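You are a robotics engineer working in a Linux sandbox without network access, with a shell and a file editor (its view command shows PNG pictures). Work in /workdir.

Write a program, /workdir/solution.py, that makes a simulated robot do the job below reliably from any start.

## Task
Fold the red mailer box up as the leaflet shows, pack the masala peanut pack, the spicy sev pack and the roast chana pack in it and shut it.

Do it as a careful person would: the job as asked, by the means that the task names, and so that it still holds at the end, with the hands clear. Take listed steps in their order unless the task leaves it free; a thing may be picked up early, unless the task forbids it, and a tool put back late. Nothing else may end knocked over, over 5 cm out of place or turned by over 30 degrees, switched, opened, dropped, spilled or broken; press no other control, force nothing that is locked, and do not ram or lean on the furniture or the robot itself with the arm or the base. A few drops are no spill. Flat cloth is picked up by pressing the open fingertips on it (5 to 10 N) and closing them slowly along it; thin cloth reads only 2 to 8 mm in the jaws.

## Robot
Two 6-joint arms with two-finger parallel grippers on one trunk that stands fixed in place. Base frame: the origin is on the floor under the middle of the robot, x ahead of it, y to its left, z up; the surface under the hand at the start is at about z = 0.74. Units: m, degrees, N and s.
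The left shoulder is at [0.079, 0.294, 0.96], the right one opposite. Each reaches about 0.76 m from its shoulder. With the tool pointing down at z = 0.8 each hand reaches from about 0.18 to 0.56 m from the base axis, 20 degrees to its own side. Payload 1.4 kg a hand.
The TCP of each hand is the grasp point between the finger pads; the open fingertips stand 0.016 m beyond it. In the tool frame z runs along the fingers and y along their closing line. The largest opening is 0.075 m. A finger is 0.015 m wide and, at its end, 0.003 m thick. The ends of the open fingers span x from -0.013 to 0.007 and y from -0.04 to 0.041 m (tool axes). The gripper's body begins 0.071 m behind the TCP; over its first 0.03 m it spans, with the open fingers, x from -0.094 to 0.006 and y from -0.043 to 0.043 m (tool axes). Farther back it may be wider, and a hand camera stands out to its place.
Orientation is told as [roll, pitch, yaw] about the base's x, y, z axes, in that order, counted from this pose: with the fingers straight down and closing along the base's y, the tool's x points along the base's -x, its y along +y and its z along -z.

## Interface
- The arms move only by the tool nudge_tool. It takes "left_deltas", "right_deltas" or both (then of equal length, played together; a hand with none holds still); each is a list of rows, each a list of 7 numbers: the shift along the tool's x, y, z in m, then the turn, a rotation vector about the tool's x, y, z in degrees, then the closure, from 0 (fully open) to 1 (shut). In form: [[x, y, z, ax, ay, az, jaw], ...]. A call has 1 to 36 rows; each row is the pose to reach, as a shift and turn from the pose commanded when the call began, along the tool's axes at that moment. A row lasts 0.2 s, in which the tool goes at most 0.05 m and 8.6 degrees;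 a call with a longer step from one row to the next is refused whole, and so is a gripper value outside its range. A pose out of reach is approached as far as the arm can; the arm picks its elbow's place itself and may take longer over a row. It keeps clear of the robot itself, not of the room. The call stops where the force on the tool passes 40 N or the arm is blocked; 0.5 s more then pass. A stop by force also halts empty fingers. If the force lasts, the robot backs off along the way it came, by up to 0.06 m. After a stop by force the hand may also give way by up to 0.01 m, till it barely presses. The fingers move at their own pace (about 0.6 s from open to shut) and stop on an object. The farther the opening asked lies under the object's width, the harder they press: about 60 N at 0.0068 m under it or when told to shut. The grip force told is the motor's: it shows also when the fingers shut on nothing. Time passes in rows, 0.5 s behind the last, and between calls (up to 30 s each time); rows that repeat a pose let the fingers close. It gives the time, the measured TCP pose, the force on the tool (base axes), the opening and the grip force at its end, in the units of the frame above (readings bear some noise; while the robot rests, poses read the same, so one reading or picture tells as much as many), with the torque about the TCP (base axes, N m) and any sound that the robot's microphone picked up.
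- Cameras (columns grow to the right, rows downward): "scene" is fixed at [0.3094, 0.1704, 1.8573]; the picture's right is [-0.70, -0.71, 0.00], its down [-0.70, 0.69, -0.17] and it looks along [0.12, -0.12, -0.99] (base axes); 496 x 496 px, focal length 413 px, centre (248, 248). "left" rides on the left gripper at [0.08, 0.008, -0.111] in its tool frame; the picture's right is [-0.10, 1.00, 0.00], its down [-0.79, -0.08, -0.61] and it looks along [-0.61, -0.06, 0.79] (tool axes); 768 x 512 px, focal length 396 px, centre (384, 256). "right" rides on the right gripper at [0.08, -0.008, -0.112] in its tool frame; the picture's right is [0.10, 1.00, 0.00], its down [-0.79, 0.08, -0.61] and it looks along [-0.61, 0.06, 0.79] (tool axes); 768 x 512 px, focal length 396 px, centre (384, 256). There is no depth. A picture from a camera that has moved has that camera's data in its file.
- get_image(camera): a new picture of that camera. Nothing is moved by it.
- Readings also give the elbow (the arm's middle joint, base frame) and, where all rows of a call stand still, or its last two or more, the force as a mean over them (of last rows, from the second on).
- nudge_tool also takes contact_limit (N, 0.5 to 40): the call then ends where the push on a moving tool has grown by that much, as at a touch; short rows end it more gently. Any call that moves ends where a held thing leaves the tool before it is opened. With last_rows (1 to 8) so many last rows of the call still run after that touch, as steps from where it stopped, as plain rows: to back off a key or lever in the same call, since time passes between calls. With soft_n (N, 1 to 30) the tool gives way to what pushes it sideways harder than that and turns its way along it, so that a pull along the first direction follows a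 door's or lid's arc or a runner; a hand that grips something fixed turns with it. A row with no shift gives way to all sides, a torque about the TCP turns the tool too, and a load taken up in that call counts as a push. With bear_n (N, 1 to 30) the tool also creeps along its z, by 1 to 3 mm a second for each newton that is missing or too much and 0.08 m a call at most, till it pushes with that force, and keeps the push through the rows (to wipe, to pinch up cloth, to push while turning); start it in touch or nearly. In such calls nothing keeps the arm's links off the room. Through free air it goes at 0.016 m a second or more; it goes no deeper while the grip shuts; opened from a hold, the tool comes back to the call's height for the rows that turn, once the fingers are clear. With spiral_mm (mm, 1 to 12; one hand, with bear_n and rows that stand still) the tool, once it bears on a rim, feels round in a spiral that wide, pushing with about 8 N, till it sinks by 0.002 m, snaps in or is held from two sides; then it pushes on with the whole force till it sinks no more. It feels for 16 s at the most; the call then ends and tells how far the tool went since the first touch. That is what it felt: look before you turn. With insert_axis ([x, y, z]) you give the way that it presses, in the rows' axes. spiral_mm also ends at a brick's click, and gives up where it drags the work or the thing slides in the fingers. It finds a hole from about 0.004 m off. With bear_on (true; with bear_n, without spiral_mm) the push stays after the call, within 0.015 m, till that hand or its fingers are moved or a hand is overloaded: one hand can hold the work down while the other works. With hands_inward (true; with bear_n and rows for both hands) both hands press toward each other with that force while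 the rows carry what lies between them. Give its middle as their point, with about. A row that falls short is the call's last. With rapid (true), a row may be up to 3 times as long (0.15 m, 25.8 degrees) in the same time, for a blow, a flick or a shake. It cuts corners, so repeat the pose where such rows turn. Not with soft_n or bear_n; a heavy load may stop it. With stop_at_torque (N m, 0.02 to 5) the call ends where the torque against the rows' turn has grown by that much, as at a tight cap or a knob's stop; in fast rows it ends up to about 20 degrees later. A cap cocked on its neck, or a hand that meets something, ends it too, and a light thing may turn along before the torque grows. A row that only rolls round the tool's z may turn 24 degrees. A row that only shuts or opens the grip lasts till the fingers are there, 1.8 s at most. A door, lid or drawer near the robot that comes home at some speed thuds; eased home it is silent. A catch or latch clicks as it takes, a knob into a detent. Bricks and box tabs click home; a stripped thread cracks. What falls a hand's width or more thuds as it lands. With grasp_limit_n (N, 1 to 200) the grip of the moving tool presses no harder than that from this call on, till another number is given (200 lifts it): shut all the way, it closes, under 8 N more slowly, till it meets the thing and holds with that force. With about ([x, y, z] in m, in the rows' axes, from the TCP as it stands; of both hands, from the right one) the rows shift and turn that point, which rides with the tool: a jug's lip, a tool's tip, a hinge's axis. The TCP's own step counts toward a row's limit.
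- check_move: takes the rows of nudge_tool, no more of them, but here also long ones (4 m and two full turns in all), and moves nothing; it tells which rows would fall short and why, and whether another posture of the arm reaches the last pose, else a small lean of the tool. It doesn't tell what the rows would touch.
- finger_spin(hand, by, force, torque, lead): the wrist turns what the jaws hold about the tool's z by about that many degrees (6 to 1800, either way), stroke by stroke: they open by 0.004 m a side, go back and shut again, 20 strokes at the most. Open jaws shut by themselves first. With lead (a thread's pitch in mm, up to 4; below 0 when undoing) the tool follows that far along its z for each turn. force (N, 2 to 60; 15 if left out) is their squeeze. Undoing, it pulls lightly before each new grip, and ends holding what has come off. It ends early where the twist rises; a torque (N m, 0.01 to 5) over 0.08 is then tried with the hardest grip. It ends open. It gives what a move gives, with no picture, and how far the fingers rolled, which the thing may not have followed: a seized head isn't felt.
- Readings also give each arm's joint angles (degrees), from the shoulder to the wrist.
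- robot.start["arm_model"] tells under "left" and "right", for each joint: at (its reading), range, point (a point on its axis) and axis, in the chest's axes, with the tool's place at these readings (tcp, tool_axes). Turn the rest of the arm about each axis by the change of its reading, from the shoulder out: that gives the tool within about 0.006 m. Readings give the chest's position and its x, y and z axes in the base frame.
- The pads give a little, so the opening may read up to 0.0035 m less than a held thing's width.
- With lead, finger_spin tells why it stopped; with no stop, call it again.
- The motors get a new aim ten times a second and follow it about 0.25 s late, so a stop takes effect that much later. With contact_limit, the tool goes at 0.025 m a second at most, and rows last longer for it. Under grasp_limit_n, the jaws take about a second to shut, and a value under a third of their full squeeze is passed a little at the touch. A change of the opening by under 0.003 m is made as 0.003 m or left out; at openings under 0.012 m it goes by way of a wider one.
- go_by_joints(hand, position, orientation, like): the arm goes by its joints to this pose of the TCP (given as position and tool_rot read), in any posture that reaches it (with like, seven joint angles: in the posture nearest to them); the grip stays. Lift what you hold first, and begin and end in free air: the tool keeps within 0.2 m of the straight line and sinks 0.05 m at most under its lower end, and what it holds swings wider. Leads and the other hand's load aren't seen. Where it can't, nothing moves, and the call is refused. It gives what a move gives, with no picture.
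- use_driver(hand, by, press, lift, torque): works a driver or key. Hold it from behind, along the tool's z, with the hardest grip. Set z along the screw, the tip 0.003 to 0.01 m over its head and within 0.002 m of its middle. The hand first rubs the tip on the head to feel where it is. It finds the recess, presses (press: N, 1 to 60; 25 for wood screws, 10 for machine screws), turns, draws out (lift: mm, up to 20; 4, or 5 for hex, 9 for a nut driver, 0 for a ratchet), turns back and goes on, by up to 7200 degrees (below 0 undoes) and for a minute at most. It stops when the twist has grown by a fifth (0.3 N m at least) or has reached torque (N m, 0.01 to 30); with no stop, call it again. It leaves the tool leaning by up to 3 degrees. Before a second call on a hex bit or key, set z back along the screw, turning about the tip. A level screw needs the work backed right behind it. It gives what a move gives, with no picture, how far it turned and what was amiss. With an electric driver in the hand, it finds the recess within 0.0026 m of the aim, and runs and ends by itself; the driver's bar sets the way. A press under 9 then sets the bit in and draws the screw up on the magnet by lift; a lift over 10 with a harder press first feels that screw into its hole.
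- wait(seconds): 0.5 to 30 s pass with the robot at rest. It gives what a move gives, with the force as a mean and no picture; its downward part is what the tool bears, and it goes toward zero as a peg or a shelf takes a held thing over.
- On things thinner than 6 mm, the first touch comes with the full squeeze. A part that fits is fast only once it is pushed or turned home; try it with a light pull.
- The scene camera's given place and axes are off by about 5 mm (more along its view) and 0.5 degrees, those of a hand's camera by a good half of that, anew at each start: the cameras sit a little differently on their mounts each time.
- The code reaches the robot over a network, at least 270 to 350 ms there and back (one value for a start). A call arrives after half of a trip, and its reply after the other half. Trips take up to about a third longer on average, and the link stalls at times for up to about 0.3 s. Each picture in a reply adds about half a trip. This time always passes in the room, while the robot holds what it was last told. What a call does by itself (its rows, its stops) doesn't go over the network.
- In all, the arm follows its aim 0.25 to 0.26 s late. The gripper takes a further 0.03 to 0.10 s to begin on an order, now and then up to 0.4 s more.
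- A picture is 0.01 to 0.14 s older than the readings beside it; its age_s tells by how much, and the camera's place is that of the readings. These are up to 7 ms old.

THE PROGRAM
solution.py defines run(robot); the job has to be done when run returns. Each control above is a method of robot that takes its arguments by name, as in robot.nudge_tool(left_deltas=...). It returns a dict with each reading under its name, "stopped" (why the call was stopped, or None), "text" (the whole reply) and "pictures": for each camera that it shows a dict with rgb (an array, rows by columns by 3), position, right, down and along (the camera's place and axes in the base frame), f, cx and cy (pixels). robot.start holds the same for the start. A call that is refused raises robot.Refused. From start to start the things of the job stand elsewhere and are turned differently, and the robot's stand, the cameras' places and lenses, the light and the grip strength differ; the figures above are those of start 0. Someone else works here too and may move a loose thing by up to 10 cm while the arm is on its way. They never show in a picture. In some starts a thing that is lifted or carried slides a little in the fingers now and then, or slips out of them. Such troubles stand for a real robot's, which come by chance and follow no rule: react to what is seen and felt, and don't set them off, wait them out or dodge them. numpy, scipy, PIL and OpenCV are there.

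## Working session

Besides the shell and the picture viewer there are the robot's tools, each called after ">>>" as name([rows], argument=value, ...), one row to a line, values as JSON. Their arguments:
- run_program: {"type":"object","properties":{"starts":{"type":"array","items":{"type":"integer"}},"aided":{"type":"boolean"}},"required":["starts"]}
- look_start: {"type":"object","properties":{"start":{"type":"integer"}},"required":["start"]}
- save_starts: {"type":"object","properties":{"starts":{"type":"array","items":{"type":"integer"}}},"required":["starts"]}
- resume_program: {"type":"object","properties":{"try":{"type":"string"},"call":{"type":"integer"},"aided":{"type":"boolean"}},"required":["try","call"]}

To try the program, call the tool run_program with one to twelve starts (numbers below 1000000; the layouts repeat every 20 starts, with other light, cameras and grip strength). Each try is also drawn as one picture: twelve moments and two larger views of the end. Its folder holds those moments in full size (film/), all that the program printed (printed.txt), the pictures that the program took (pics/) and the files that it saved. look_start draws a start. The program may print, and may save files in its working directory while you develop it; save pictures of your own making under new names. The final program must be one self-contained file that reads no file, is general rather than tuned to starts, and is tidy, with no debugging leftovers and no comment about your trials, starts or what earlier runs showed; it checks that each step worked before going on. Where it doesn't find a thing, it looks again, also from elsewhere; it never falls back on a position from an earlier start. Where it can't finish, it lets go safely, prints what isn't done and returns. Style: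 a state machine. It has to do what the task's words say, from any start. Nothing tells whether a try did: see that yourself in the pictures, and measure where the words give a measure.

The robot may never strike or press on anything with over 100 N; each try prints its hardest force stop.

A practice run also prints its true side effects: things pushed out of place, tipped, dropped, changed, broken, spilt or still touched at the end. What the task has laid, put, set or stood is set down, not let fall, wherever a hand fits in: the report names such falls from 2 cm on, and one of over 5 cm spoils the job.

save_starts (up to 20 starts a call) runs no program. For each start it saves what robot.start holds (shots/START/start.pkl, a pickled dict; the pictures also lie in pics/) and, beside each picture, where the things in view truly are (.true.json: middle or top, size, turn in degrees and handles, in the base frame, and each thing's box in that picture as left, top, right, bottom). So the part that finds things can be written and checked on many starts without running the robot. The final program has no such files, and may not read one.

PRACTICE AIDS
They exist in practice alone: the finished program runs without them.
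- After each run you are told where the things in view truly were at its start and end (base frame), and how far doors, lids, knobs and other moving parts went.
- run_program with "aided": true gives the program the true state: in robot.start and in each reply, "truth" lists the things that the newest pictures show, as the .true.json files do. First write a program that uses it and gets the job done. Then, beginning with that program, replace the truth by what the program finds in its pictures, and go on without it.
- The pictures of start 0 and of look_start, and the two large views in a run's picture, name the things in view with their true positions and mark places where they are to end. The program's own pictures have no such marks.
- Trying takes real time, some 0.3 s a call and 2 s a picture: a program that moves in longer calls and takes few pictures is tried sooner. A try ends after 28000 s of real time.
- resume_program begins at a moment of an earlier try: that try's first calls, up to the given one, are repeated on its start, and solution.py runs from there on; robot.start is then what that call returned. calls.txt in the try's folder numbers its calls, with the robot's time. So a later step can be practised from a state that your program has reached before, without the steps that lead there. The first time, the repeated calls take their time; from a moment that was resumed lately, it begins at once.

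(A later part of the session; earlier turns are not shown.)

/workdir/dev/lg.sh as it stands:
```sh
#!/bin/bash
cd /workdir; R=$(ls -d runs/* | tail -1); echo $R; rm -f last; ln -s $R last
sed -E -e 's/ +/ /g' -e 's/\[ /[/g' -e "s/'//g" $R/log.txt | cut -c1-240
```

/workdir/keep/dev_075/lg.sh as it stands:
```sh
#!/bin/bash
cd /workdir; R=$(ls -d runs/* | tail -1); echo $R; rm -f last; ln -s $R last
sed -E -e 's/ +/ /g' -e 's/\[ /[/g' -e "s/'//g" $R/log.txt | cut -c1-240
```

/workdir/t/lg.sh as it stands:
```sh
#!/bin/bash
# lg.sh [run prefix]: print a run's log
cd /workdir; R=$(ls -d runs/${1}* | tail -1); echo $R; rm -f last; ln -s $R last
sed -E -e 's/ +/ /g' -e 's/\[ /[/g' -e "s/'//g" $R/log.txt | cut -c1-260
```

>>> run_program(starts=[11,13,14,16,17,18,19,8], aided=true)

```text
start 11: the program ran to its end; ended at 922 s after 485 calls; force stops 0; side effects: none; picture: runs/091_start11/film.png
truly, at the start (base frame, m): red mailer box middle [0.419, 0.224, 0.741], turned -64.0 degrees; masala peanut pack middle [0.362, -0.146, 0.757], turned -105.0 degrees; red mailer box inside top [0.423, 0.226, 0.743], turned -64.0 degrees; spicy sev pack middle [0.436, -0.162, 0.757], turned -102.0 degrees; roast chana pack middle [0.51, -0.178, 0.757], turned -99.0 degrees; red mailer box front wall middle [0.34, 0.185, 0.741], turned to 0.0 degrees (shut 90.0, open 0.0); red mailer box left front ear middle [0.29, 0.288, 0.741], turned to -0.0 degrees (shut 90.0, open 0.0); red mailer box left outer wall middle [0.364, 0.337, 0.741], turned to -0.0 degrees (shut 90.0, open 0.0); red mailer box right front ear middle [0.391, 0.082, 0.741], turned to -0.0 degrees (shut 90.0, open 0.0); red mailer box left wall top middle [0.348, 0.369, 0.741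], turned to 0.0 degrees (shut 90.0, open 0.0); red mailer box back wall middle [0.499, 0.263, 0.741], turned to -0.0 degrees (shut 90.0, open 0.0); red mailer box right outer wall middle [0.475, 0.111, 0.741], turned to -0.0 degrees (shut 90.0, open 0.0); red mailer box left inner wall middle [0.332, 0.401, 0.741], turned to 0.0 degrees (shut 90.0, open 0.0); red mailer box left back ear middle [0.447, 0.366, 0.741], turned to 0.0 degrees (shut 90.0, open 0.0); red mailer box right wall top middle [0.491, 0.079, 0.741], turned to 0.0 degrees (shut 90.0, open 0.0); red mailer box right back ear middle [0.549, 0.159, 0.741], turned to 0.0 degrees (shut 90.0, open 0.0)
truly, at the end (base frame, m): red mailer box middle [0.427, 0.07, 0.741], turned -63.0 degrees; pack tray middle [0.436, -0.162, 0.747], turned -102.0 degrees; red mailer box right wall top middle [0.468, -0.011, 0.806], turned to 93.3 degrees (shut 90.0, open 0.0); red mailer box right outer wall middle [0.469, -0.014, 0.774], turned to 89.6 degrees (shut 90.0, open 0.0); red mailer box right lid wing middle [0.465, -0.003, 0.78], turned to 89.3 degrees (shut 90.0, open 0.0); red mailer box right inner wall middle [0.466, -0.007, 0.774], turned to 86.1 degrees (shut 90.0, open 0.0); red mailer box front wall middle [0.376, 0.045, 0.774], turned to 89.2 degrees (shut 90.0, open 0.0); red mailer box tuck flap middle [0.379, 0.046, 0.773], turned to 88.4 degrees (shut 90.0, open 0.0); red mailer box left wall top middle [0.387, 0.151, 0.807], turned to 83.9 degrees (shut 90.0, open 0.0); red mailer box lid middle [0.428, 0.07, 0.804], turned to 91.2 degrees (shut 90.0, open 0.0); red mailer box left outer wall middle [0.386, 0.154, 0.774], turned to 89.6 degrees (shut 90.0, open 0.0); red mailer box left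 lid wing middle [0.392, 0.144, 0.78], turned to 89.1 degrees (shut 90.0, open 0.0); red mailer box left inner wall middle [0.389, 0.147, 0.775], turned to 95.4 degrees (shut 90.0, open 0.0); red mailer box back wall middle [0.477, 0.095, 0.774], turned to 91.1 degrees (shut 90.0, open 0.0)
truly, parts that move: red mailer box front wall turns from 90 (shut) to 0 (open) degrees: 0 at the start, 0 to 160.7 on the way, 89.2 at the end; red mailer box left front ear turns from 90 (shut) to 0 (open) degrees: -0 at the start, -76.1 to 161.3 on the way, 89.5 at the end; red mailer box left outer wall turns from 90 (shut) to 0 (open) degrees: -0 at the start, -0 to 90.4 on the way, 89.6 at the end; red mailer box right front ear turns from 90 (shut) to 0 (open) degrees: -0 at the start, -76.1 to 164.3 on the way, 89.5 at the end; red mailer box left wall top turns from 90 (shut) to 0 (open) degrees: 0 at the start, 0 to 98.1 on the way, 83.9 at the end; red mailer box back wall turns from 90 (shut) to 0 (open) degrees: -0 at the start, -0 to 159.9 on the way, 91.1 at the end; red mailer box right outer wall turns from 90 (shut) to 0 (open) degrees: -0 at the start, -0 to 90.4 on the way, 89.6 at the end; red mailer box left inner wall turns from 90 (shut) to 0 (open) degrees: 0 at the start, 0 to 110 on the way, 95.4 at the end
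Trouble while trying to fold the tuck flap: the right hand has missed the card
The box is folded, packed and shut.

start 13: the program ran to its end; ended at 1008 s after 506 calls; force stops 0; side effects: none; picture: runs/091_start13/film.png
truly, at the start (base frame, m): red mailer box middle [0.375, 0.12, 0.741], turned -86.0 degrees; masala peanut pack middle [0.376, -0.196, 0.757], turned -81.0 degrees; red mailer box inside top [0.379, 0.12, 0.743], turned -86.0 degrees; spicy sev pack middle [0.45, -0.18, 0.757], turned -78.0 degrees; roast chana pack middle [0.525, -0.164, 0.757], turned -75.0 degrees; pack tray middle [0.45, -0.18, 0.747], turned -78.0 degrees; red mailer box right inner wall middle [0.39, -0.077, 0.741], turned to 0.0 degrees (shut 90.0, open 0.0); red mailer box right wall top middle [0.387, -0.042, 0.741], turned to 0.0 degrees (shut 90.0, open 0.0); red mailer box front wall middle [0.286, 0.113, 0.741], turned to 0.0 degrees (shut 90.0, open 0.0); red mailer box right front ear middle [0.296, -0.002, 0.741], turned to -0.0 degrees (shut 90.0, open 0.0); red mailer box right outer wall middle [0.384, -0.006, 0.741], turned to -0.0 degrees (shut 90.0, open 0.0); red mailer box left front ear middle [0.278, 0.228, 0.741], turned to -0.0 degrees (shut 90.0, open 0.0); red mailer box right back ear middle [0.471, 0.012, 0.741], turned to 0.0 degrees (shut 90.0, open 0.0); red mailer box left outer wall middle [0.365, 0.245, 0.741], turned to -0.0 degrees (shut 90.0, open 0.0); red mailer box left wall top middle [0.362, 0.281, 0.741], turned to 0.0 degrees (shut 90.0, open 0.0); red mailer box back wall middle [0.463, 0.127, 0.741], turned to -0.0 degrees (shut 90.0, open 0.0)
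truly, at the end (base frame, m): red mailer box middle [0.481, 0.071, 0.741], turned -104.0 degrees; masala peanut pack middle [0.485, 0.122, 0.752], turned 168.0 degrees; spicy sev pack middle [0.458, 0.016, 0.752], turned 166.0 degrees; roast chana pack middle [0.473, 0.069, 0.752], turned 166.0 degrees; pack tray middle [0.45, -0.18, 0.747], turned -78.0 degrees; red mailer box right lid wing middle [0.457, -0.008, 0.818], turned to 89.0 degrees (shut 90.0, open 0.0); red mailer box right wall top middle [0.459, -0.016, 0.807], turned to 83.7 degrees (shut 90.0, open 0.0); red mailer box right outer wall middle [0.458, -0.02, 0.774], turned to 89.6 degrees (shut 90.0, open 0.0); red mailer box right inner wall middle [0.46, -0.013, 0.775], turned to 95.7 degrees (shut 90.0, open 0.0); red mailer box tuck flap middle [0.419, 0.086, 0.864], turned to 43.8 degrees (shut 90.0, open 0.0); red mailer box left lid wing middle [0.497, 0.152, 0.818], turned to 89.3 degrees (shut 90.0, open 0.0); red mailer box left wall top middle [0.502, 0.159, 0.807], turned to 83.6 degrees (shut 90.0, open 0.0); red mailer box left outer wall middle [0.503, 0.162, 0.774], turned to 89.6 degrees (shut 90.0, open 0.0); red mailer box lid middle [0.49, 0.069, 0.838], turned to 54.1 degrees (shut 90.0, open 0.0); red mailer box left inner wall middle [0.501, 0.155, 0.775], turned to 95.7 degrees (shut 90.0, open 0.0); red mailer box front wall middle [0.426, 0.085, 0.774], turned to 90.8 degrees (shut 90.0, open 0.0)
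truly, parts that move: red mailer box right inner wall turns from 90 (shut) to 0 (open) degrees: 0 at the start, 0 to 110.7 on the way, 95.7 at the end; red mailer box right wall top turns from 90 (shut) to 0 (open) degrees: 0 at the start, 0 to 98.5 on the way, 83.7 at the end; red mailer box front wall turns from 90 (shut) to 0 (open) degrees: 0 at the start, 0 to 155 on the way, 90.8 at the end; red mailer box right front ear turns from 90 (shut) to 0 (open) degrees: -0 at the start, -55.6 to 165.8 on the way, 89.5 at the end; red mailer box right outer wall turns from 90 (shut) to 0 (open) degrees: -0 at the start, -0 to 90.4 on the way, 89.6 at the end; red mailer box left front ear turns from 90 (shut) to 0 (open) degrees: -0 at the start, -55.6 to 165.4 on the way, 89.5 at the end; red mailer box right back ear turns from 90 (shut) to 0 (open) degrees: 0 at the start, -75.5 to 165.3 on the way, 89.5 at the end; red mailer box left outer wall turns from 90 (shut) to 0 (open) degrees: -0 at the start, -0 to 90.4 on the way, 89.6 at the end
Trouble while trying to fold the back wall: stopped in row 10 (right hand): the arm was blocked; the commanded pose is now the measured one
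Trouble while trying to shut the lid: the left hand has missed the card
Trouble while trying to shut the lid: the left hand has missed the card
Trouble while trying to shut the lid: the left hand has missed the card
Not done: shut the lid

start 14: the program ran to its end; ended at 1009 s after 524 calls; force stops 0; side effects: none; picture: runs/091_start14/film.png
truly, at the start (base frame, m): red mailer box middle [0.382, 0.169, 0.741], turned -104.0 degrees; masala peanut pack middle [0.342, -0.178, 0.757], turned -101.0 degrees; red mailer box inside top [0.386, 0.168, 0.743], turned -104.0 degrees; spicy sev pack middle [0.417, -0.188, 0.757], turned -98.0 degrees; roast chana pack middle [0.493, -0.198, 0.757], turned -95.0 degrees; red mailer box right front ear middle [0.269, 0.079, 0.741], turned to -0.0 degrees (shut 90.0, open 0.0); red mailer box right outer wall middle [0.352, 0.047, 0.741], turned to -0.0 degrees (shut 90.0, open 0.0); pack tray middle [0.417, -0.188, 0.747], turned -98.0 degrees; red mailer box right wall top middle [0.343, 0.012, 0.741], turned to 0.0 degrees (shut 90.0, open 0.0); red mailer box front wall middle [0.296, 0.191, 0.741], turned to 0.0 degrees (shut 90.0, open 0.0); red mailer box right inner wall middle [0.335, -0.022, 0.741], turned to 0.0 degrees (shut 90.0, open 0.0); red mailer box right back ear middle [0.439, 0.037, 0.741], turned to 0.0 degrees (shut 90.0, open 0.0); red mailer box back wall middle [0.469, 0.148, 0.741], turned to -0.0 degrees (shut 90.0, open 0.0); red mailer box left front ear middle [0.325, 0.302, 0.741], turned to -0.0 degrees (shut 90.0, open 0.0); red mailer box left outer wall middle [0.413, 0.292, 0.741], turned to -0.0 degrees (shut 90.0, open 0.0); red mailer box right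 lid wing middle [0.528, 0.024, 0.741], turned to 0.0 degrees (shut 90.0, open 0.0)
truly, at the end (base frame, m): red mailer box middle [0.501, 0.06, 0.741], turned -103.0 degrees; masala peanut pack middle [0.512, 0.11, 0.752], turned 162.0 degrees; spicy sev pack middle [0.482, 0.006, 0.752], turned 168.0 degrees; roast chana pack middle [0.494, 0.057, 0.752], turned 166.0 degrees; pack tray middle [0.417, -0.188, 0.747], turned -98.0 degrees; red mailer box right lid wing middle [0.478, -0.019, 0.818], turned to 89.0 degrees (shut 90.0, open 0.0); red mailer box right wall top middle [0.48, -0.028, 0.806], turned to 93.7 degrees (shut 90.0, open 0.0); red mailer box right outer wall middle [0.479, -0.031, 0.774], turned to 89.6 degrees (shut 90.0, open 0.0); red mailer box right inner wall middle [0.481, -0.024, 0.774], turned to 85.6 degrees (shut 90.0, open 0.0); red mailer box tuck flap middle [0.439, 0.075, 0.867], turned to 39.2 degrees (shut 90.0, open 0.0); red mailer box left lid wing middle [0.516, 0.141, 0.818], turned to 89.9 degrees (shut 90.0, open 0.0); red mailer box left wall top middle [0.522, 0.148, 0.807], turned to 83.0 degrees (shut 90.0, open 0.0); red mailer box lid middle [0.511, 0.058, 0.838], turned to 54.2 degrees (shut 90.0, open 0.0); red mailer box left outer wall middle [0.523, 0.151, 0.774], turned to 89.6 degrees (shut 90.0, open 0.0); red mailer box left inner wall middle [0.521, 0.144, 0.775], turned to 96.3 degrees (shut 90.0, open 0.0); red mailer box front wall middle [0.446, 0.073, 0.774], turned to 90.8 degrees (shut 90.0, open 0.0)
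truly, parts that move: red mailer box right front ear turns from 90 (shut) to 0 (open) degrees: -0 at the start, -76.3 to 164.9 on the way, 89.5 at the end; red mailer box right outer wall turns from 90 (shut) to 0 (open) degrees: -0 at the start, -0 to 90.4 on the way, 89.6 at the end; red mailer box right wall top turns from 90 (shut) to 0 (open) degrees: 0 at the start, 0 to 98.6 on the way, 93.7 at the end; red mailer box front wall turns from 90 (shut) to 0 (open) degrees: 0 at the start, -0.2 to 160.8 on the way, 90.8 at the end; red mailer box right inner wall turns from 90 (shut) to 0 (open) degrees: 0 at the start, 0 to 106.7 on the way, 85.6 at the end; red mailer box right back ear turns from 90 (shut) to 0 (open) degrees: 0 at the start, -73.6 to 168.2 on the way, 89.5 at the end; red mailer box back wall turns from 90 (shut) to 0 (open) degrees: -0 at the start, -0 to 159.7 on the way, 91.2 at the end; red mailer box left front ear turns from 90 (shut) to 0 (open) degrees: -0 at the start, -76.3 to 161 on the way, 89.5 at the end
Trouble while trying to shut the lid: the left hand has missed the card
Trouble while trying to shut the lid: the left hand has missed the card
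Trouble while trying to shut the lid: the left hand has missed the card
Not done: shut the lid

start 16: the program ran to its end; ended at 1155 s after 581 calls; force stops 1, the hardest at 40 N; side effects: none; picture: runs/091_start16/film.png
truly, at the start (base frame, m): red mailer box middle [0.371, 0.198, 0.741], turned -117.0 degrees; masala peanut pack middle [0.368, -0.134, 0.757], turned -118.0 degrees; red mailer box inside top [0.375, 0.197, 0.743], turned -117.0 degrees; spicy sev pack middle [0.437, -0.166, 0.757], turned -115.0 degrees; roast chana pack middle [0.506, -0.198, 0.757], turned -112.0 degrees; pack tray middle [0.437, -0.166, 0.747], turned -115.0 degrees; red mailer box right outer wall middle [0.313, 0.087, 0.741], turned to -0.0 degrees (shut 90.0, open 0.0); red mailer box right front ear middle [0.241, 0.137, 0.741], turned to -0.0 degrees (shut 90.0, open 0.0); red mailer box right wall top middle [0.297, 0.055, 0.741], turned to 0.0 degrees (shut 90.0, open 0.0); red mailer box front wall middle [0.293, 0.239, 0.741], turned to 0.0 degrees (shut 90.0, open 0.0); red mailer box right back ear middle [0.396, 0.056, 0.741], turned to 0.0 degrees (shut 90.0, open 0.0); red mailer box right inner wall middle [0.281, 0.023, 0.741], turned to 0.0 degrees (shut 90.0, open 0.0); red mailer box back wall middle [0.451, 0.157, 0.741], turned to -0.0 degrees (shut 90.0, open 0.0); red mailer box right lid wing middle [0.48, 0.023, 0.741], turned to 0.0 degrees (shut 90.0, open 0.0); red mailer box left outer wall middle [0.429, 0.31, 0.741], turned to -0.0 degrees (shut 90.0, open 0.0); red mailer box left front ear middle [0.346, 0.341, 0.741], turned to -0.0 degrees (shut 90.0, open 0.0)
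truly, at the end (base frame, m): red mailer box middle [0.515, 0.06, 0.741], turned -110.0 degrees; masala peanut pack middle [0.531, 0.107, 0.752], turned 156.0 degrees; spicy sev pack middle [0.488, 0.007, 0.752], turned 162.0 degrees; roast chana pack middle [0.508, 0.056, 0.752], turned 159.0 degrees; pack tray middle [0.437, -0.166, 0.747], turned -115.0 degrees; red mailer box right lid wing middle [0.484, -0.016, 0.818], turned to 89.1 degrees (shut 90.0, open 0.0); red mailer box right wall top middle [0.485, -0.025, 0.807], turned to 87.1 degrees (shut 90.0, open 0.0); red mailer box right outer wall middle [0.484, -0.028, 0.774], turned to 89.6 degrees (shut 90.0, open 0.0); red mailer box right inner wall middle [0.486, -0.021, 0.775], turned to 92.3 degrees (shut 90.0, open 0.0); red mailer box tuck flap middle [0.456, 0.082, 0.866], turned to 41.1 degrees (shut 90.0, open 0.0); red mailer box left wall top middle [0.546, 0.145, 0.807], turned to 85.1 degrees (shut 90.0, open 0.0); red mailer box left lid wing middle [0.539, 0.136, 0.818], turned to 95.3 degrees (shut 90.0, open 0.0); red mailer box left outer wall middle [0.547, 0.148, 0.774], turned to 89.6 degrees (shut 90.0, open 0.0); red mailer box left inner wall middle [0.545, 0.141, 0.775], turned to 94.3 degrees (shut 90.0, open 0.0); red mailer box lid middle [0.525, 0.056, 0.838], turned to 54.2 degrees (shut 90.0, open 0.0); red mailer box front wall middle [0.463, 0.079, 0.774], turned to 90.8 degrees (shut 90.0, open 0.0)
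truly, parts that move: red mailer box right outer wall turns from 90 (shut) to 0 (open) degrees: -0 at the start, -0 to 90.4 on the way, 89.6 at the end; red mailer box right front ear turns from 90 (shut) to 0 (open) degrees: -0 at the start, -77.1 to 165.9 on the way, 89.5 at the end; red mailer box right wall top turns from 90 (shut) to 0 (open) degrees: 0 at the start, 0 to 98.5 on the way, 87.1 at the end; red mailer box front wall turns from 90 (shut) to 0 (open) degrees: 0 at the start, 0 to 161 on the way, 90.8 at the end; red mailer box right back ear turns from 90 (shut) to 0 (open) degrees: 0 at the start, -76 to 170 on the way, 89.5 at the end; red mailer box right inner wall turns from 90 (shut) to 0 (open) degrees: 0 at the start, 0 to 107.6 on the way, 92.3 at the end; red mailer box back wall turns from 90 (shut) to 0 (open) degrees: -0 at the start, -0 to 160.6 on the way, 90.9 at the end; red mailer box right lid wing turns from 90 (shut) to 0 (open) degrees: 0 at the start, -1.2 to 170 on the way, 89.1 at the end
Trouble while trying to fold the back wall: stopped in row 3 (right hand): the force on the tool passed its limit at 40 N (the readings are from after the stop); the commanded pose is now the measured one
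Trouble while trying to shut the lid: the left hand has missed the card
Trouble while trying to shut the lid: the left hand has missed the card
Trouble while trying to shut the lid: a move was refused: row 1 steps farther than a row can; nothing moved
Not done: shut the lid

start 17: the program ran to its end; ended at 1049 s after 536 calls; force stops 1, the hardest at 40 N; side effects: none; picture: runs/091_start17/film.png
truly, at the start (base frame, m): red mailer box middle [0.422, 0.131, 0.741], turned -118.0 degrees; masala peanut pack middle [0.376, -0.184, 0.757], turned -99.0 degrees; red mailer box inside top [0.425, 0.129, 0.743], turned -118.0 degrees; spicy sev pack middle [0.451, -0.193, 0.757], turned -96.0 degrees; roast chana pack middle [0.527, -0.202, 0.757], turned -93.0 degrees; red mailer box right front ear middle [0.291, 0.07, 0.741], turned to -0.0 degrees (shut 90.0, open 0.0); red mailer box front wall middle [0.343, 0.172, 0.741], turned to 0.0 degrees (shut 90.0, open 0.0); red mailer box right outer wall middle [0.363, 0.019, 0.741], turned to -0.0 degrees (shut 90.0, open 0.0); red mailer box right wall top middle [0.347, -0.013, 0.741], turned to 0.0 degrees (shut 90.0, open 0.0); red mailer box right inner wall middle [0.33, -0.044, 0.741], turned to 0.0 degrees (shut 90.0, open 0.0); red mailer box right back ear middle [0.446, -0.012, 0.741], turned to 0.0 degrees (shut 90.0, open 0.0); red mailer box left front ear middle [0.398, 0.273, 0.741], turned to -0.0 degrees (shut 90.0, open 0.0); red mailer box back wall middle [0.501, 0.089, 0.741], turned to -0.0 degrees (shut 90.0, open 0.0); red mailer box left outer wall middle [0.48, 0.242, 0.741], turned to -0.0 degrees (shut 90.0, open 0.0); red mailer box left wall top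 middle [0.497, 0.274, 0.741], turned to 0.0 degrees (shut 90.0, open 0.0); red mailer box right lid wing middle [0.529, -0.045, 0.741], turned to 0.0 degrees (shut 90.0, open 0.0)
truly, at the end (base frame, m): red mailer box middle [0.4, 0.055, 0.741], turned -47.0 degrees; pack tray middle [0.451, -0.193, 0.747], turned -96.0 degrees; red mailer box right front ear middle [0.438, -0.032, 0.773], turned to 89.5 degrees (shut 90.0, open 0.0); red mailer box tuck flap middle [0.362, 0.019, 0.796], turned to 96.9 degrees (shut 90.0, open 0.0); red mailer box right wall top middle [0.461, -0.011, 0.806], turned to 94.6 degrees (shut 90.0, open 0.0); red mailer box front wall middle [0.358, 0.016, 0.774], turned to 89.3 degrees (shut 90.0, open 0.0); red mailer box right lid wing middle [0.451, -0.001, 0.793], turned to 104.3 degrees (shut 90.0, open 0.0); red mailer box right outer wall middle [0.464, -0.013, 0.774], turned to 89.6 degrees (shut 90.0, open 0.0); red mailer box lid middle [0.402, 0.057, 0.816], turned to 80.9 degrees (shut 90.0, open 0.0); red mailer box left wall top middle [0.338, 0.121, 0.807], turned to 84.4 degrees (shut 90.0, open 0.0); red mailer box left outer wall middle [0.336, 0.124, 0.774], turned to 89.6 degrees (shut 90.0, open 0.0); red mailer box left lid wing middle [0.347, 0.11, 0.793], turned to 104.3 degrees (shut 90.0, open 0.0); red mailer box left inner wall middle [0.341, 0.118, 0.775], turned to 94.9 degrees (shut 90.0, open 0.0); red mailer box back wall middle [0.441, 0.094, 0.774], turned to 89.5 degrees (shut 90.0, open 0.0)
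truly, parts that move: red mailer box right front ear turns from 90 (shut) to 0 (open) degrees: -0 at the start, -76.6 to 168.3 on the way, 89.5 at the end; red mailer box front wall turns from 90 (shut) to 0 (open) degrees: 0 at the start, 0 to 160.9 on the way, 89.3 at the end; red mailer box right outer wall turns from 90 (shut) to 0 (open) degrees: -0 at the start, -0 to 90.4 on the way, 89.6 at the end; red mailer box right wall top turns from 90 (shut) to 0 (open) degrees: 0 at the start, 0 to 98.3 on the way, 94.6 at the end; red mailer box right inner wall turns from 90 (shut) to 0 (open) degrees: 0 at the start, 0 to 108.6 on the way, 84.6 at the end; red mailer box right back ear turns from 90 (shut) to 0 (open) degrees: 0 at the start, -73.7 to 163.2 on the way, 89.5 at the end; red mailer box left front ear turns from 90 (shut) to 0 (open) degrees: -0 at the start, -76.6 to 164.2 on the way, 89.5 at the end; red mailer box back wall turns from 90 (shut) to 0 (open) degrees: -0 at the start, -0 to 159.7 on the way, 89.5 at the end
Trouble while trying to prop the lid up: stopped in row 3 (right hand): the force on the tool passed its limit at 40 N (the readings are from after the stop); the commanded pose is now the measured one
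Trouble while trying to shut the lid: the left hand has missed the card
The box is folded, packed and shut.

start 18: the program ran to its end; ended at 1051 s after 540 calls; force stops 0; side effects: none; picture: runs/091_start18/film.png
truly, at the start (base frame, m): red mailer box middle [0.363, 0.115, 0.741], turned -71.0 degrees; masala peanut pack middle [0.362, -0.19, 0.757], turned -89.0 degrees; red mailer box inside top [0.367, 0.116, 0.743], turned -71.0 degrees; spicy sev pack middle [0.438, -0.185, 0.757], turned -86.0 degrees; roast chana pack middle [0.514, -0.18, 0.757], turned -83.0 degrees; pack tray middle [0.438, -0.185, 0.747], turned -86.0 degrees; red mailer box front wall middle [0.279, 0.087, 0.741], turned to 0.0 degrees (shut 90.0, open 0.0); red mailer box right inner wall middle [0.426, -0.072, 0.741], turned to 0.0 degrees (shut 90.0, open 0.0); red mailer box right front ear middle [0.317, -0.022, 0.741], turned to -0.0 degrees (shut 90.0, open 0.0); red mailer box left front ear middle [0.244, 0.196, 0.741], turned to -0.0 degrees (shut 90.0, open 0.0); red mailer box right wall top middle [0.415, -0.039, 0.741], turned to 0.0 degrees (shut 90.0, open 0.0); red mailer box right outer wall middle [0.404, -0.005, 0.741], turned to -0.0 degrees (shut 90.0, open 0.0); red mailer box left outer wall middle [0.323, 0.234, 0.741], turned to -0.0 degrees (shut 90.0, open 0.0); red mailer box back wall middle [0.448, 0.143, 0.741], turned to -0.0 degrees (shut 90.0, open 0.0); red mailer box left wall top middle [0.312, 0.268, 0.741], turned to 0.0 degrees (shut 90.0, open 0.0); red mailer box right back ear middle [0.483, 0.034, 0.741], turned to 0.0 degrees (shut 90.0, open 0.0)
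truly, at the end (base frame, m): red mailer box middle [0.41, 0.088, 0.742], turned -72.0 degrees; roast chana pack middle [0.41, 0.085, 0.763], turned -158.0 degrees; pack tray middle [0.438, -0.185, 0.747], turned -86.0 degrees; red mailer box right wall top middle [0.438, 0.002, 0.806], turned to 94.9 degrees (shut 90.0, open 0.0); red mailer box right lid wing middle [0.432, 0.012, 0.79], turned to 95.6 degrees (shut 90.0, open 0.0); red mailer box right outer wall middle [0.439, -0.001, 0.774], turned to 89.6 degrees (shut 90.0, open 0.0); red mailer box left wall top middle [0.382, 0.174, 0.807], turned to 81.4 degrees (shut 90.0, open 0.0); red mailer box left outer wall middle [0.381, 0.177, 0.774], turned to 89.6 degrees (shut 90.0, open 0.0); red mailer box left lid wing middle [0.382, 0.166, 0.789], turned to 88.9 degrees (shut 90.0, open 0.0); red mailer box tuck flap middle [0.359, 0.072, 0.791], turned to 96.5 degrees (shut 90.0, open 0.0); red mailer box front wall middle [0.356, 0.07, 0.774], turned to 89.4 degrees (shut 90.0, open 0.0); red mailer box lid middle [0.411, 0.088, 0.813], turned to 82.2 degrees (shut 90.0, open 0.0); red mailer box back wall middle [0.463, 0.106, 0.774], turned to 90.8 degrees (shut 90.0, open 0.0)
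truly, parts that move: red mailer box front wall turns from 90 (shut) to 0 (open) degrees: 0 at the start, 0 to 150.7 on the way, 89.4 at the end; red mailer box right inner wall turns from 90 (shut) to 0 (open) degrees: 0 at the start, 0 to 111.2 on the way, 85.2 at the end; red mailer box right front ear turns from 90 (shut) to 0 (open) degrees: -0 at the start, -40.3 to 164 on the way, 89.5 at the end; red mailer box left front ear turns from 90 (shut) to 0 (open) degrees: -0 at the start, -40.3 to 161.6 on the way, 89.5 at the end; red mailer box right wall top turns from 90 (shut) to 0 (open) degrees: 0 at the start, 0 to 99.1 on the way, 94.9 at the end; red mailer box right outer wall turns from 90 (shut) to 0 (open) degrees: -0 at the start, -0 to 90.4 on the way, 89.6 at the end; red mailer box left outer wall turns from 90 (shut) to 0 (open) degrees: -0 at the start, -0 to 90.3 on the way, 89.6 at the end; red mailer box back wall turns from 90 (shut) to 0 (open) degrees: -0 at the start, -0 to 160.3 on the way, 90.8 at the end
Not done: shut the lid

start 19: the program ran to its end; ended at 1048 s after 531 calls; force stops 0; side effects: none; picture: runs/091_start19/film.png
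truly, at the start (base frame, m): red mailer box middle [0.428, 0.128, 0.741], turned -90.0 degrees; masala peanut pack middle [0.35, -0.177, 0.757], turned -89.0 degrees; red mailer box inside top [0.432, 0.128, 0.743], turned -90.0 degrees; spicy sev pack middle [0.426, -0.171, 0.757], turned -86.0 degrees; roast chana pack middle [0.502, -0.166, 0.757], turned -83.0 degrees; red mailer box front wall middle [0.339, 0.128, 0.741], turned to 0.0 degrees (shut 90.0, open 0.0); red mailer box right front ear middle [0.34, 0.013, 0.741], turned to -0.0 degrees (shut 90.0, open 0.0); red mailer box left front ear middle [0.341, 0.243, 0.741], turned to -0.0 degrees (shut 90.0, open 0.0); red mailer box right outer wall middle [0.428, 0.002, 0.741], turned to -0.0 degrees (shut 90.0, open 0.0); red mailer box right wall top middle [0.428, -0.034, 0.741], turned to 0.0 degrees (shut 90.0, open 0.0); red mailer box left outer wall middle [0.429, 0.254, 0.741], turned to -0.0 degrees (shut 90.0, open 0.0); red mailer box back wall middle [0.517, 0.127, 0.741], turned to -0.0 degrees (shut 90.0, open 0.0); red mailer box right inner wall middle [0.427, -0.069, 0.741], turned to 0.0 degrees (shut 90.0, open 0.0); red mailer box right back ear middle [0.515, 0.012, 0.741], turned to 0.0 degrees (shut 90.0, open 0.0); red mailer box left wall top middle [0.429, 0.29, 0.741], turned to 0.0 degrees (shut 90.0, open 0.0); red mailer box left back ear middle [0.516, 0.242, 0.741], turned to 0.0 degrees (shut 90.0, open 0.0)
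truly, at the end (base frame, m): red mailer box middle [0.472, 0.092, 0.741], turned -118.0 degrees; spicy sev pack middle [0.442, 0.044, 0.752], turned 152.0 degrees; roast chana pack middle [0.47, 0.09, 0.752], turned 151.0 degrees; pack tray middle [0.426, -0.172, 0.747], turned -86.0 degrees; red mailer box right lid wing middle [0.431, 0.021, 0.825], turned to 90.6 degrees (shut 90.0, open 0.0); red mailer box right wall top middle [0.429, 0.012, 0.806], turned to 94.0 degrees (shut 90.0, open 0.0); red mailer box right outer wall middle [0.428, 0.009, 0.774], turned to 89.6 degrees (shut 90.0, open 0.0); red mailer box right inner wall middle [0.431, 0.016, 0.774], turned to 85.3 degrees (shut 90.0, open 0.0); red mailer box left lid wing middle [0.506, 0.162, 0.825], turned to 99.7 degrees (shut 90.0, open 0.0); red mailer box left wall top middle [0.514, 0.172, 0.807], turned to 81.1 degrees (shut 90.0, open 0.0); red mailer box tuck flap middle [0.422, 0.118, 0.875], turned to 49.3 degrees (shut 90.0, open 0.0); red mailer box left outer wall middle [0.515, 0.175, 0.774], turned to 89.6 degrees (shut 90.0, open 0.0); red mailer box left inner wall middle [0.512, 0.168, 0.776], turned to 98.2 degrees (shut 90.0, open 0.0); red mailer box lid middle [0.484, 0.086, 0.843], turned to 47.4 degrees (shut 90.0, open 0.0); red mailer box front wall middle [0.422, 0.118, 0.774], turned to 90.5 degrees (shut 90.0, open 0.0); red mailer box back wall middle [0.521, 0.066, 0.774], turned to 91.2 degrees (shut 90.0, open 0.0)
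truly, parts that move: red mailer box front wall turns from 90 (shut) to 0 (open) degrees: 0 at the start, 0 to 161 on the way, 90.5 at the end; red mailer box right front ear turns from 90 (shut) to 0 (open) degrees: -0 at the start, -77.1 to 165.5 on the way, 89.5 at the end; red mailer box left front ear turns from 90 (shut) to 0 (open) degrees: -0 at the start, -77.1 to 161.3 on the way, 89.5 at the end; red mailer box right outer wall turns from 90 (shut) to 0 (open) degrees: -0 at the start, -0 to 90.4 on the way, 89.6 at the end; red mailer box right wall top turns from 90 (shut) to 0 (open) degrees: 0 at the start, 0 to 99.2 on the way, 94 at the end; red mailer box left outer wall turns from 90 (shut) to 0 (open) degrees: -0 at the start, -0 to 90.4 on the way, 89.6 at the end; red mailer box back wall turns from 90 (shut) to 0 (open) degrees: -0 at the start, -0 to 160.4 on the way, 91.2 at the end; red mailer box right inner wall turns from 90 (shut) to 0 (open) degrees: 0 at the start, 0 to 111.5 on the way, 85.3 at the end
Trouble while trying to shut the lid: the left hand has missed the card
Trouble while trying to shut the lid: the left hand has missed the card
Trouble while trying to shut the lid: the left hand has missed the card
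Not done: shut the lid

start 8: the program ran to its end; ended at 933 s after 486 calls; force stops 0; side effects: none; picture: runs/091_start8/film.png
truly, at the start (base frame, m): red mailer box middle [0.362, 0.205, 0.741], turned -72.0 degrees; masala peanut pack middle [0.357, -0.185, 0.757], turned -97.0 degrees; red mailer box inside top [0.366, 0.207, 0.743], turned -72.0 degrees; spicy sev pack middle [0.433, -0.19, 0.757], turned -94.0 degrees; roast chana pack middle [0.509, -0.195, 0.757], turned -91.0 degrees; red mailer box front wall middle [0.277, 0.178, 0.741], turned to 0.0 degrees (shut 90.0, open 0.0); red mailer box back wall middle [0.446, 0.233, 0.741], turned to -0.0 degrees (shut 90.0, open 0.0); red mailer box right outer wall middle [0.401, 0.086, 0.741], turned to -0.0 degrees (shut 90.0, open 0.0); red mailer box right front ear middle [0.314, 0.069, 0.741], turned to -0.0 degrees (shut 90.0, open 0.0); red mailer box left outer wall middle [0.322, 0.325, 0.741], turned to -0.0 degrees (shut 90.0, open 0.0); red mailer box left front ear middle [0.243, 0.287, 0.741], turned to -0.0 degrees (shut 90.0, open 0.0); red mailer box right back ear middle [0.481, 0.124, 0.741], turned to 0.0 degrees (shut 90.0, open 0.0); red mailer box right wall top middle [0.412, 0.052, 0.741], turned to 0.0 degrees (shut 90.0, open 0.0); red mailer box left back ear middle [0.409, 0.342, 0.741], turned to 0.0 degrees (shut 90.0, open 0.0); red mailer box left wall top middle [0.311, 0.359, 0.741], turned to 0.0 degrees (shut 90.0, open 0.0); red mailer box right inner wall middle [0.423, 0.018, 0.741], turned to 0.0 degrees (shut 90.0, open 0.0)
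truly, at the end (base frame, m): red mailer box middle [0.48, 0.088, 0.741], turned -107.0 degrees; masala peanut pack middle [0.485, 0.141, 0.752], turned 178.0 degrees; spicy sev pack middle [0.455, 0.036, 0.752], turned 158.0 degrees; roast chana pack middle [0.477, 0.085, 0.752], turned 162.0 degrees; pack tray middle [0.433, -0.19, 0.747], turned -94.0 degrees; red mailer box right lid wing middle [0.454, 0.01, 0.823], turned to 89.0 degrees (shut 90.0, open 0.0); red mailer box right wall top middle [0.454, 0.002, 0.807], turned to 86.8 degrees (shut 90.0, open 0.0); red mailer box right outer wall middle [0.453, -0.001, 0.774], turned to 89.6 degrees (shut 90.0, open 0.0); red mailer box right inner wall middle [0.455, 0.006, 0.775], turned to 92.6 degrees (shut 90.0, open 0.0); red mailer box left wall top middle [0.507, 0.174, 0.807], turned to 86.4 degrees (shut 90.0, open 0.0); red mailer box left lid wing middle [0.501, 0.163, 0.824], turned to 100.3 degrees (shut 90.0, open 0.0); red mailer box tuck flap middle [0.426, 0.105, 0.869], turned to 54.8 degrees (shut 90.0, open 0.0); red mailer box left outer wall middle [0.508, 0.178, 0.774], turned to 89.6 degrees (shut 90.0, open 0.0); red mailer box left inner wall middle [0.506, 0.171, 0.775], turned to 93.0 degrees (shut 90.0, open 0.0); red mailer box lid middle [0.493, 0.084, 0.842], turned to 48.9 degrees (shut 90.0, open 0.0); red mailer box front wall middle [0.427, 0.105, 0.774], turned to 90.3 degrees (shut 90.0, open 0.0)
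truly, parts that move: red mailer box front wall turns from 90 (shut) to 0 (open) degrees: 0 at the start, -0.2 to 154.5 on the way, 90.3 at the end; red mailer box back wall turns from 90 (shut) to 0 (open) degrees: -0 at the start, -0 to 160.7 on the way, 91.1 at the end; red mailer box right outer wall turns from 90 (shut) to 0 (open) degrees: -0 at the start, -0 to 90.4 on the way, 89.6 at the end; red mailer box right front ear turns from 90 (shut) to 0 (open) degrees: -0 at the start, -54.1 to 162.2 on the way, 89.5 at the end; red mailer box left outer wall turns from 90 (shut) to 0 (open) degrees: -0 at the start, -0 to 90.4 on the way, 89.6 at the end; red mailer box left front ear turns from 90 (shut) to 0 (open) degrees: -0 at the start, -54.1 to 164.5 on the way, 89.5 at the end; red mailer box right back ear turns from 90 (shut) to 0 (open) degrees: 0 at the start, -76 to 172 on the way, 89.5 at the end; red mailer box right wall top turns from 90 (shut) to 0 (open) degrees: 0 at the start, 0 to 98.3 on the way, 86.8 at the end
Trouble while trying to shut the lid: the left hand has missed the card
Trouble while trying to shut the lid: the left hand has missed the card
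Trouble while trying to shut the lid: the left hand has missed the card
Not done: shut the lid
```

```bash
cd /workdir; for s in 11 13 14 17; do t/lg.sh 091_start$s | sed -n '/^== 14 /,$p' | awk '/^== /{n++} n<2' | grep -v "^s .*park" | cut -c1-200 | sed -n '2,24p'; echo; done
```

```text
s #463 hover:104/touch_top:528 r at[15 -88 105] e[0 -1 0] w0
L #465 confirm:100/hover:105 sr 0.93 [423 71 28] d[-2.9 1.6 0.9] Rt85(92) Ri95(88)
m #466 touch_top:530/shut:708 r at[15 -87 68] e[0 0 8] w0
m #467 lean:123/shut:709 r at[14 -89 66] e[-1 -2 -2] w0
m #468 lean:123/shut:710 r at[13 -91 63] e[-1 -1 -3] w0
s #469 shut:715 l at[121 10 242] e[-1 0 1] w60
m #470 shut:716 l at[123 11 202] e[1 1 -5] w60
m #471 shut:717 l at[-36 13 158] e[-3 3 -3] w60
m #472 shut:719 l at[-46 15 101] e[-5 5 4] w60
m #473 shut:721 l at[-46 10 79] e[3 0 6] w60
m #474 shut:722 l at[-3 13 71] e[4 3 -1] w75
m #475 shut:723 l at[-7 17 64] e[-1 7 -6] w75
m #476 shut:724 l at[-1 12 150] e[0 2 -2] w74
m #477 lift:120/shut:725 r at[11 -91 106] e[-3 0 -2] w0
s #478 shut:726 l at[1 -1 43] e[1 -1 -2] w74
s #478 shut:726 r at[1 0 43] e[1 0 -2] w75
L #481 shut:727 slr 0.89 0.84 0.83 [423 70 27] d[-3.9 -0.2 -0.1] lid90 tuck87~4 Rt85(93) Ri95(86)
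L #485 inspect:97 slr 0.92 [423 70 27] d[-3.6 0.5 -0.1] tuck87 Rt85(93) Ri95(86)
 PRINT The box is folded, packed and shut.
END
t920 real1283 calls485 off [-0.1 0.3 0.2 1.9 -0.7 -2. ] [0.6 0. 0.2 0. 1. -1.6]

s #439 hover:104/touch_top:528 r at[14 -89 106] e[-1 -2 1] w0
L #441 confirm:100/hover:105 sr 0.86 [420 76 24] d[13.8 1. 0.2] Lfe85~30 Lbe89~30 Lw97(89) Lt89(82)~9 Li96~30
m #442 touch_top:530/shut:708 r at[16 -88 68] e[1 -1 8] w0
m #443 lean:123/shut:709 r at[15 -90 67] e[-1 -2 -2] w0
m #444 lean:123/shut:710 r at[15 -93 65] e[-1 -3 -1] w0
s #445 shut:715 l at[146 9 235] e[-1 -1 7] w60
m #446 shut:716 l at[143 12 185] e[-4 2 -9] w60
m #447 shut:717 l at[-31 11 161] e[0 1 -1] w60
m #448 shut:719 l at[-45 11 103] e[-5 1 5] w60
m #449 shut:721 l at[-49 5 89] e[-1 -5 16] w60
m #450 shut:722 l at[-8 10 72] e[-2 0 0] w75
m #451 shut:723 l at[-9 12 70] e[-3 2 0] w75
m #452 shut:724 l at[-3 11 148] e[-2 1 -4] w75
m #453 lift:120/shut:725 r at[14 -90 107] e[-1 2 -3] w0
s #454 shut:726 l at[3 1 46] e[3 1 1] w75
s #454 shut:726 r at[1 1 44] e[1 1 -1] w75
L #457 shut:727 slr 0.80 0.89 0.88 [418 93 14] d[12.4 -2.4 1.6] lid52 tuck55 Lfe86~30 Lbe90~30 Lw96(89) Lt89(82)~9 Li97~30
L #461 inspect:97 slr 0.92 [417 94 13] d[10.9 -0.7 1.3] Lfe83~5 Lbe89~27 Lw96(89) Lt89(82)~9 Li99~11

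s #457 hover:104/touch_top:528 r at[13 -90 107] e[-2 -2 2] w0
L #459 confirm:100/hover:105 sr 0.90 [418 65 25] d[-5.1 2.3 0.7] Rw92(86)
m #460 touch_top:530/shut:708 r at[14 -87 68] e[-1 0 8] w0
m #461 lean:123/shut:709 r at[13 -89 66] e[-1 -1 -2] w0
m #462 lean:123/shut:710 r at[13 -91 63] e[-1 -3 -3] w0
s #463 shut:715 l at[129 9 239] e[0 -1 1] w60
m #464 shut:716 l at[129 8 198] e[0 -2 -5] w60
m #465 shut:717 l at[-35 11 160] e[-3 1 -1] w60
m #466 shut:719 l at[-46 14 98] e[-6 4 0] w60
m #467 shut:721 l at[-50 15 77] e[-2 5 4] w60
m #468 shut:722 l at[-6 14 74] e[0 4 2] w75
m #469 shut:723 l at[-8 15 72] e[-2 5 2] w75
m #470 shut:724 l at[-2 13 149] e[-1 3 -3] w75
m #471 lift:120/shut:725 r at[13 -90 102] e[-1 1 -6] w0
s #472 shut:726 l at[2 -1 43] e[2 -1 -2] w75
s #472 shut:726 r at[0 0 43] e[0 0 -2] w75
L #475 shut:727 slr 0.71 0.89 0.89 [426 79 13] d[-8.6 1.2 1.9] lid55(53) tuck48 Rt85(94) Ri95(86)
L #479 inspect:97 slr 0.93 [427 81 12] d[-8.1 2.6 1.2] Rt85(94) Ri95(86)

s #453 hover:104/touch_top:528 r at[15 -88 109] e[0 0 4] w0
L #455 confirm:100/hover:105 sr 0.96 [426 77 24] d[3.8 3. 0.3] Rt85(92) Ri95(88)
m #456 touch_top:530/shut:708 r at[17 -87 65] e[2 1 5] w0
m #457 lean:123/shut:709 r at[15 -87 63] e[-1 0 -2] w0
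m #458 lean:123/shut:710 r at[15 -88 60] e[-1 -1 -3] w0
s #459 shut:715 l at[125 12 240] e[-5 2 2] w60
m #460 shut:716 l at[128 11 199] e[-2 1 -4] w60
m #461 shut:717 l at[-33 11 160] e[-2 1 -1] w60
m #462 shut:719 l at[-43 12 103] e[-3 2 5] w60
m #463 shut:721 l at[-44 9 82] e[4 -1 8] w60
m #464 shut:722 l at[3 10 79] e[9 0 6] w75
m #465 shut:723 l at[1 12 77] e[7 2 7] w75
m #466 shut:724 l at[-1 12 148] e[0 2 -4] w74
m #467 lift:120/shut:725 r at[13 -88 101] e[-1 0 -4] w0
s #468 shut:726 l at[4 -1 44] e[4 -1 -1] w74
s #468 shut:726 r at[0 2 44] e[0 2 -1] w75
L #471 shut:727 slr 0.87 0.88 0.87 [423 76 24] d[2.4 1. -0.4] lid79 tuck90(99) Rt85(95) Ri95(86)
L #475 inspect:97 slr 0.94 [424 77 24] d[2.6 1.8 -0.3] tuck90(99) Rt85(95)
```

```bash
cd /workdir; diff <(sed -n '/def shut/,/^# ---/p' keep/src_087/d_job.py) <(sed -n '/def shut/,/^# ---/p' src/d_job.py); t/lg.sh 090_start12 | sed -n '/^== 14 /,$p' | cut -c1-200 | sed -n '2,18p';  t/lg.sh 087_start9 | sed -n '/^== 14 /,$p' | cut -c1-200 | sed -n '2,18p'
```

```text
16,17d15
<         self.inspect()
<         self.lay_box()
23a22
>         self.eyes.expect({'lid': 91, 'tuck': 88}, 12)
26,27c25,28
<         arms.move('left', *[on_tuck(*row) for row in ((lid, tuck, 0.5), (0, tuck + 4, 1), (15, 60, 1.5), (28, 70, 2.2))], pace=12)
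<         arms.move('left', *[on_tuck(*row) for row in ((36, 82, 3), (42, 95, 3.6), (47, 106, 4), (52, 113, 4))], pace=10)
---
>         arms.move('left', on_tuck(lid, tuck, 0.5), *[on_tuck(*row) for row in (
>             (0, tuck + 4, 1), (15, 60, 1.5), (28, 70, 2.2)) if row[0] > lid], pace=12)
>         arms.move('left', *[on_tuck(*row) for row in (
>             (36, 82, 3), (42, 95, 3.6), (47, 106, 4), (52, 113, 4))], pace=10)
33d33
<         self.eyes.expect({'lid': 91, 'tuck': 88}, 25)
36,47d35
<         require(box.angles['back'] + box.angles['lid'] > 175, 'the lid does not stay shut')
< 
<     def back_off(self):
<         """After trouble: let go, draw the hands out and up, and look at the box afresh."""
<         arms = self.arms
<         for hand in HANDS:
<             arms.settle(hand)
<             arms.jaws(hand, min(OPEN, max(arms.width(hand) + 10, 15)))
<             here = arms.here(hand)
<             out = here.shifted(-50 * here.R[:, 2])
<             arms.move(hand, out, out.shifted(max(0, TABLE + 200 - out.point[2]) * EZ), pace=20)
<         self.inspect(slip=15)
s #445 hover:104/touch_top:525 r at[13 -91 107] e[-2 -4 2] w0
L #447 confirm:100/hover:105 sr 0.89 [414 73 25] d[15.4 -2. 0.1] Lt82(87) Rt82(88) Ri98(91)
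m #448 touch_top:527/shut:705 r at[16 -89 69] e[1 -2 9] w0
m #449 lean:123/shut:706 r at[15 -90 66] e[-1 -1 -2] w0
m #450 lean:123/shut:707 r at[14 -92 64] e[-1 -2 -2] w0
s #451 shut:712 l at[124 11 244] e[-1 1 3] w60
m #452 shut:713 l at[124 10 209] e[-1 0 4] w60
m #453 shut:714 l at[-35 11 156] e[-1 1 -4] w60
m #454 shut:716 l at[-41 11 101] e[1 1 4] w60
m #455 shut:718 l at[-41 7 83] e[8 -3 10] w60
m #456 shut:719 l at[-7 16 66] e[0 6 -5] w75
m #457 shut:720 l at[-8 18 65] e[-1 8 -5] w75
m #458 shut:721 l at[-3 13 148] e[-1 3 -3] w75
m #459 lift:120/shut:722 r at[13 -91 106] e[-1 0 -3] w0
s #460 shut:723 l at[4 0 45] e[4 0 0] w75
s #460 shut:723 r at[0 2 44] e[0 2 -1] w75
L #463 shut:724 slr 0.86 0.86 0.85 [415 72 25] d[15.6 -2.7 -0.3] lid90 tuck87~5 Lt82(87) Li98(92) Rt82(93) Ri98(86)
s #348 park:75/pack:624 r at[-205 -217 205] e[0 -1 0] w75
s #350 find_pack:573/pick:581 r at[-96 -199 23] e[0 -1 1] w75
s #352 pick:583/pack:625 r at[-98 -204 94] e[-2 -2 1] w64
m #354 pick:589/pack:625 r at[-95 -204 12] e[1 -2 3] w64
j #355 pick:590/pack:625 r (0, 16) w41.0
m #356 pick:592/pack:625 r at[-100 -203 113] e[-3 -1 -6] w41
s #357 hover:86/stow:600 r at[-32 -33 125] e[-2 0 0] w41
L #359 hover:87/stow:600 sr 0.87 [414 76 27] d[-2.5 4.5 -0. ] Rt82(94) Ri98(86)
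m #360 stow:602/pack:626 r at[-3 -33 6] e[-6 0 0] w41
j #361 stow:604/pack:626 r (48.0,) w47.8
m #362 stow:605/pack:626 r at[-27 -33 125] e[3 0 0] w48
s #363 is_packed:616/pack:627 r at[1 -1 2] e[1 -1 2] w75
== 15 pack the roast chana pack #364 t710 real935
s #365 hover:86/make_room:610 r at[-30 -1 123] e[0 -1 -2] w0
L #367 hover:87/make_room:610 sr 0.82 [413 77 27] d[-3.1 5.7 0. ] Rt82(94) Ri98(86)
m #368 make_room:611/pack:623 r at[5 0 12] e[2 0 5] w0
m #369 make_room:612/pack:623 r at[4 0 10] e[1 0 3] w44
```

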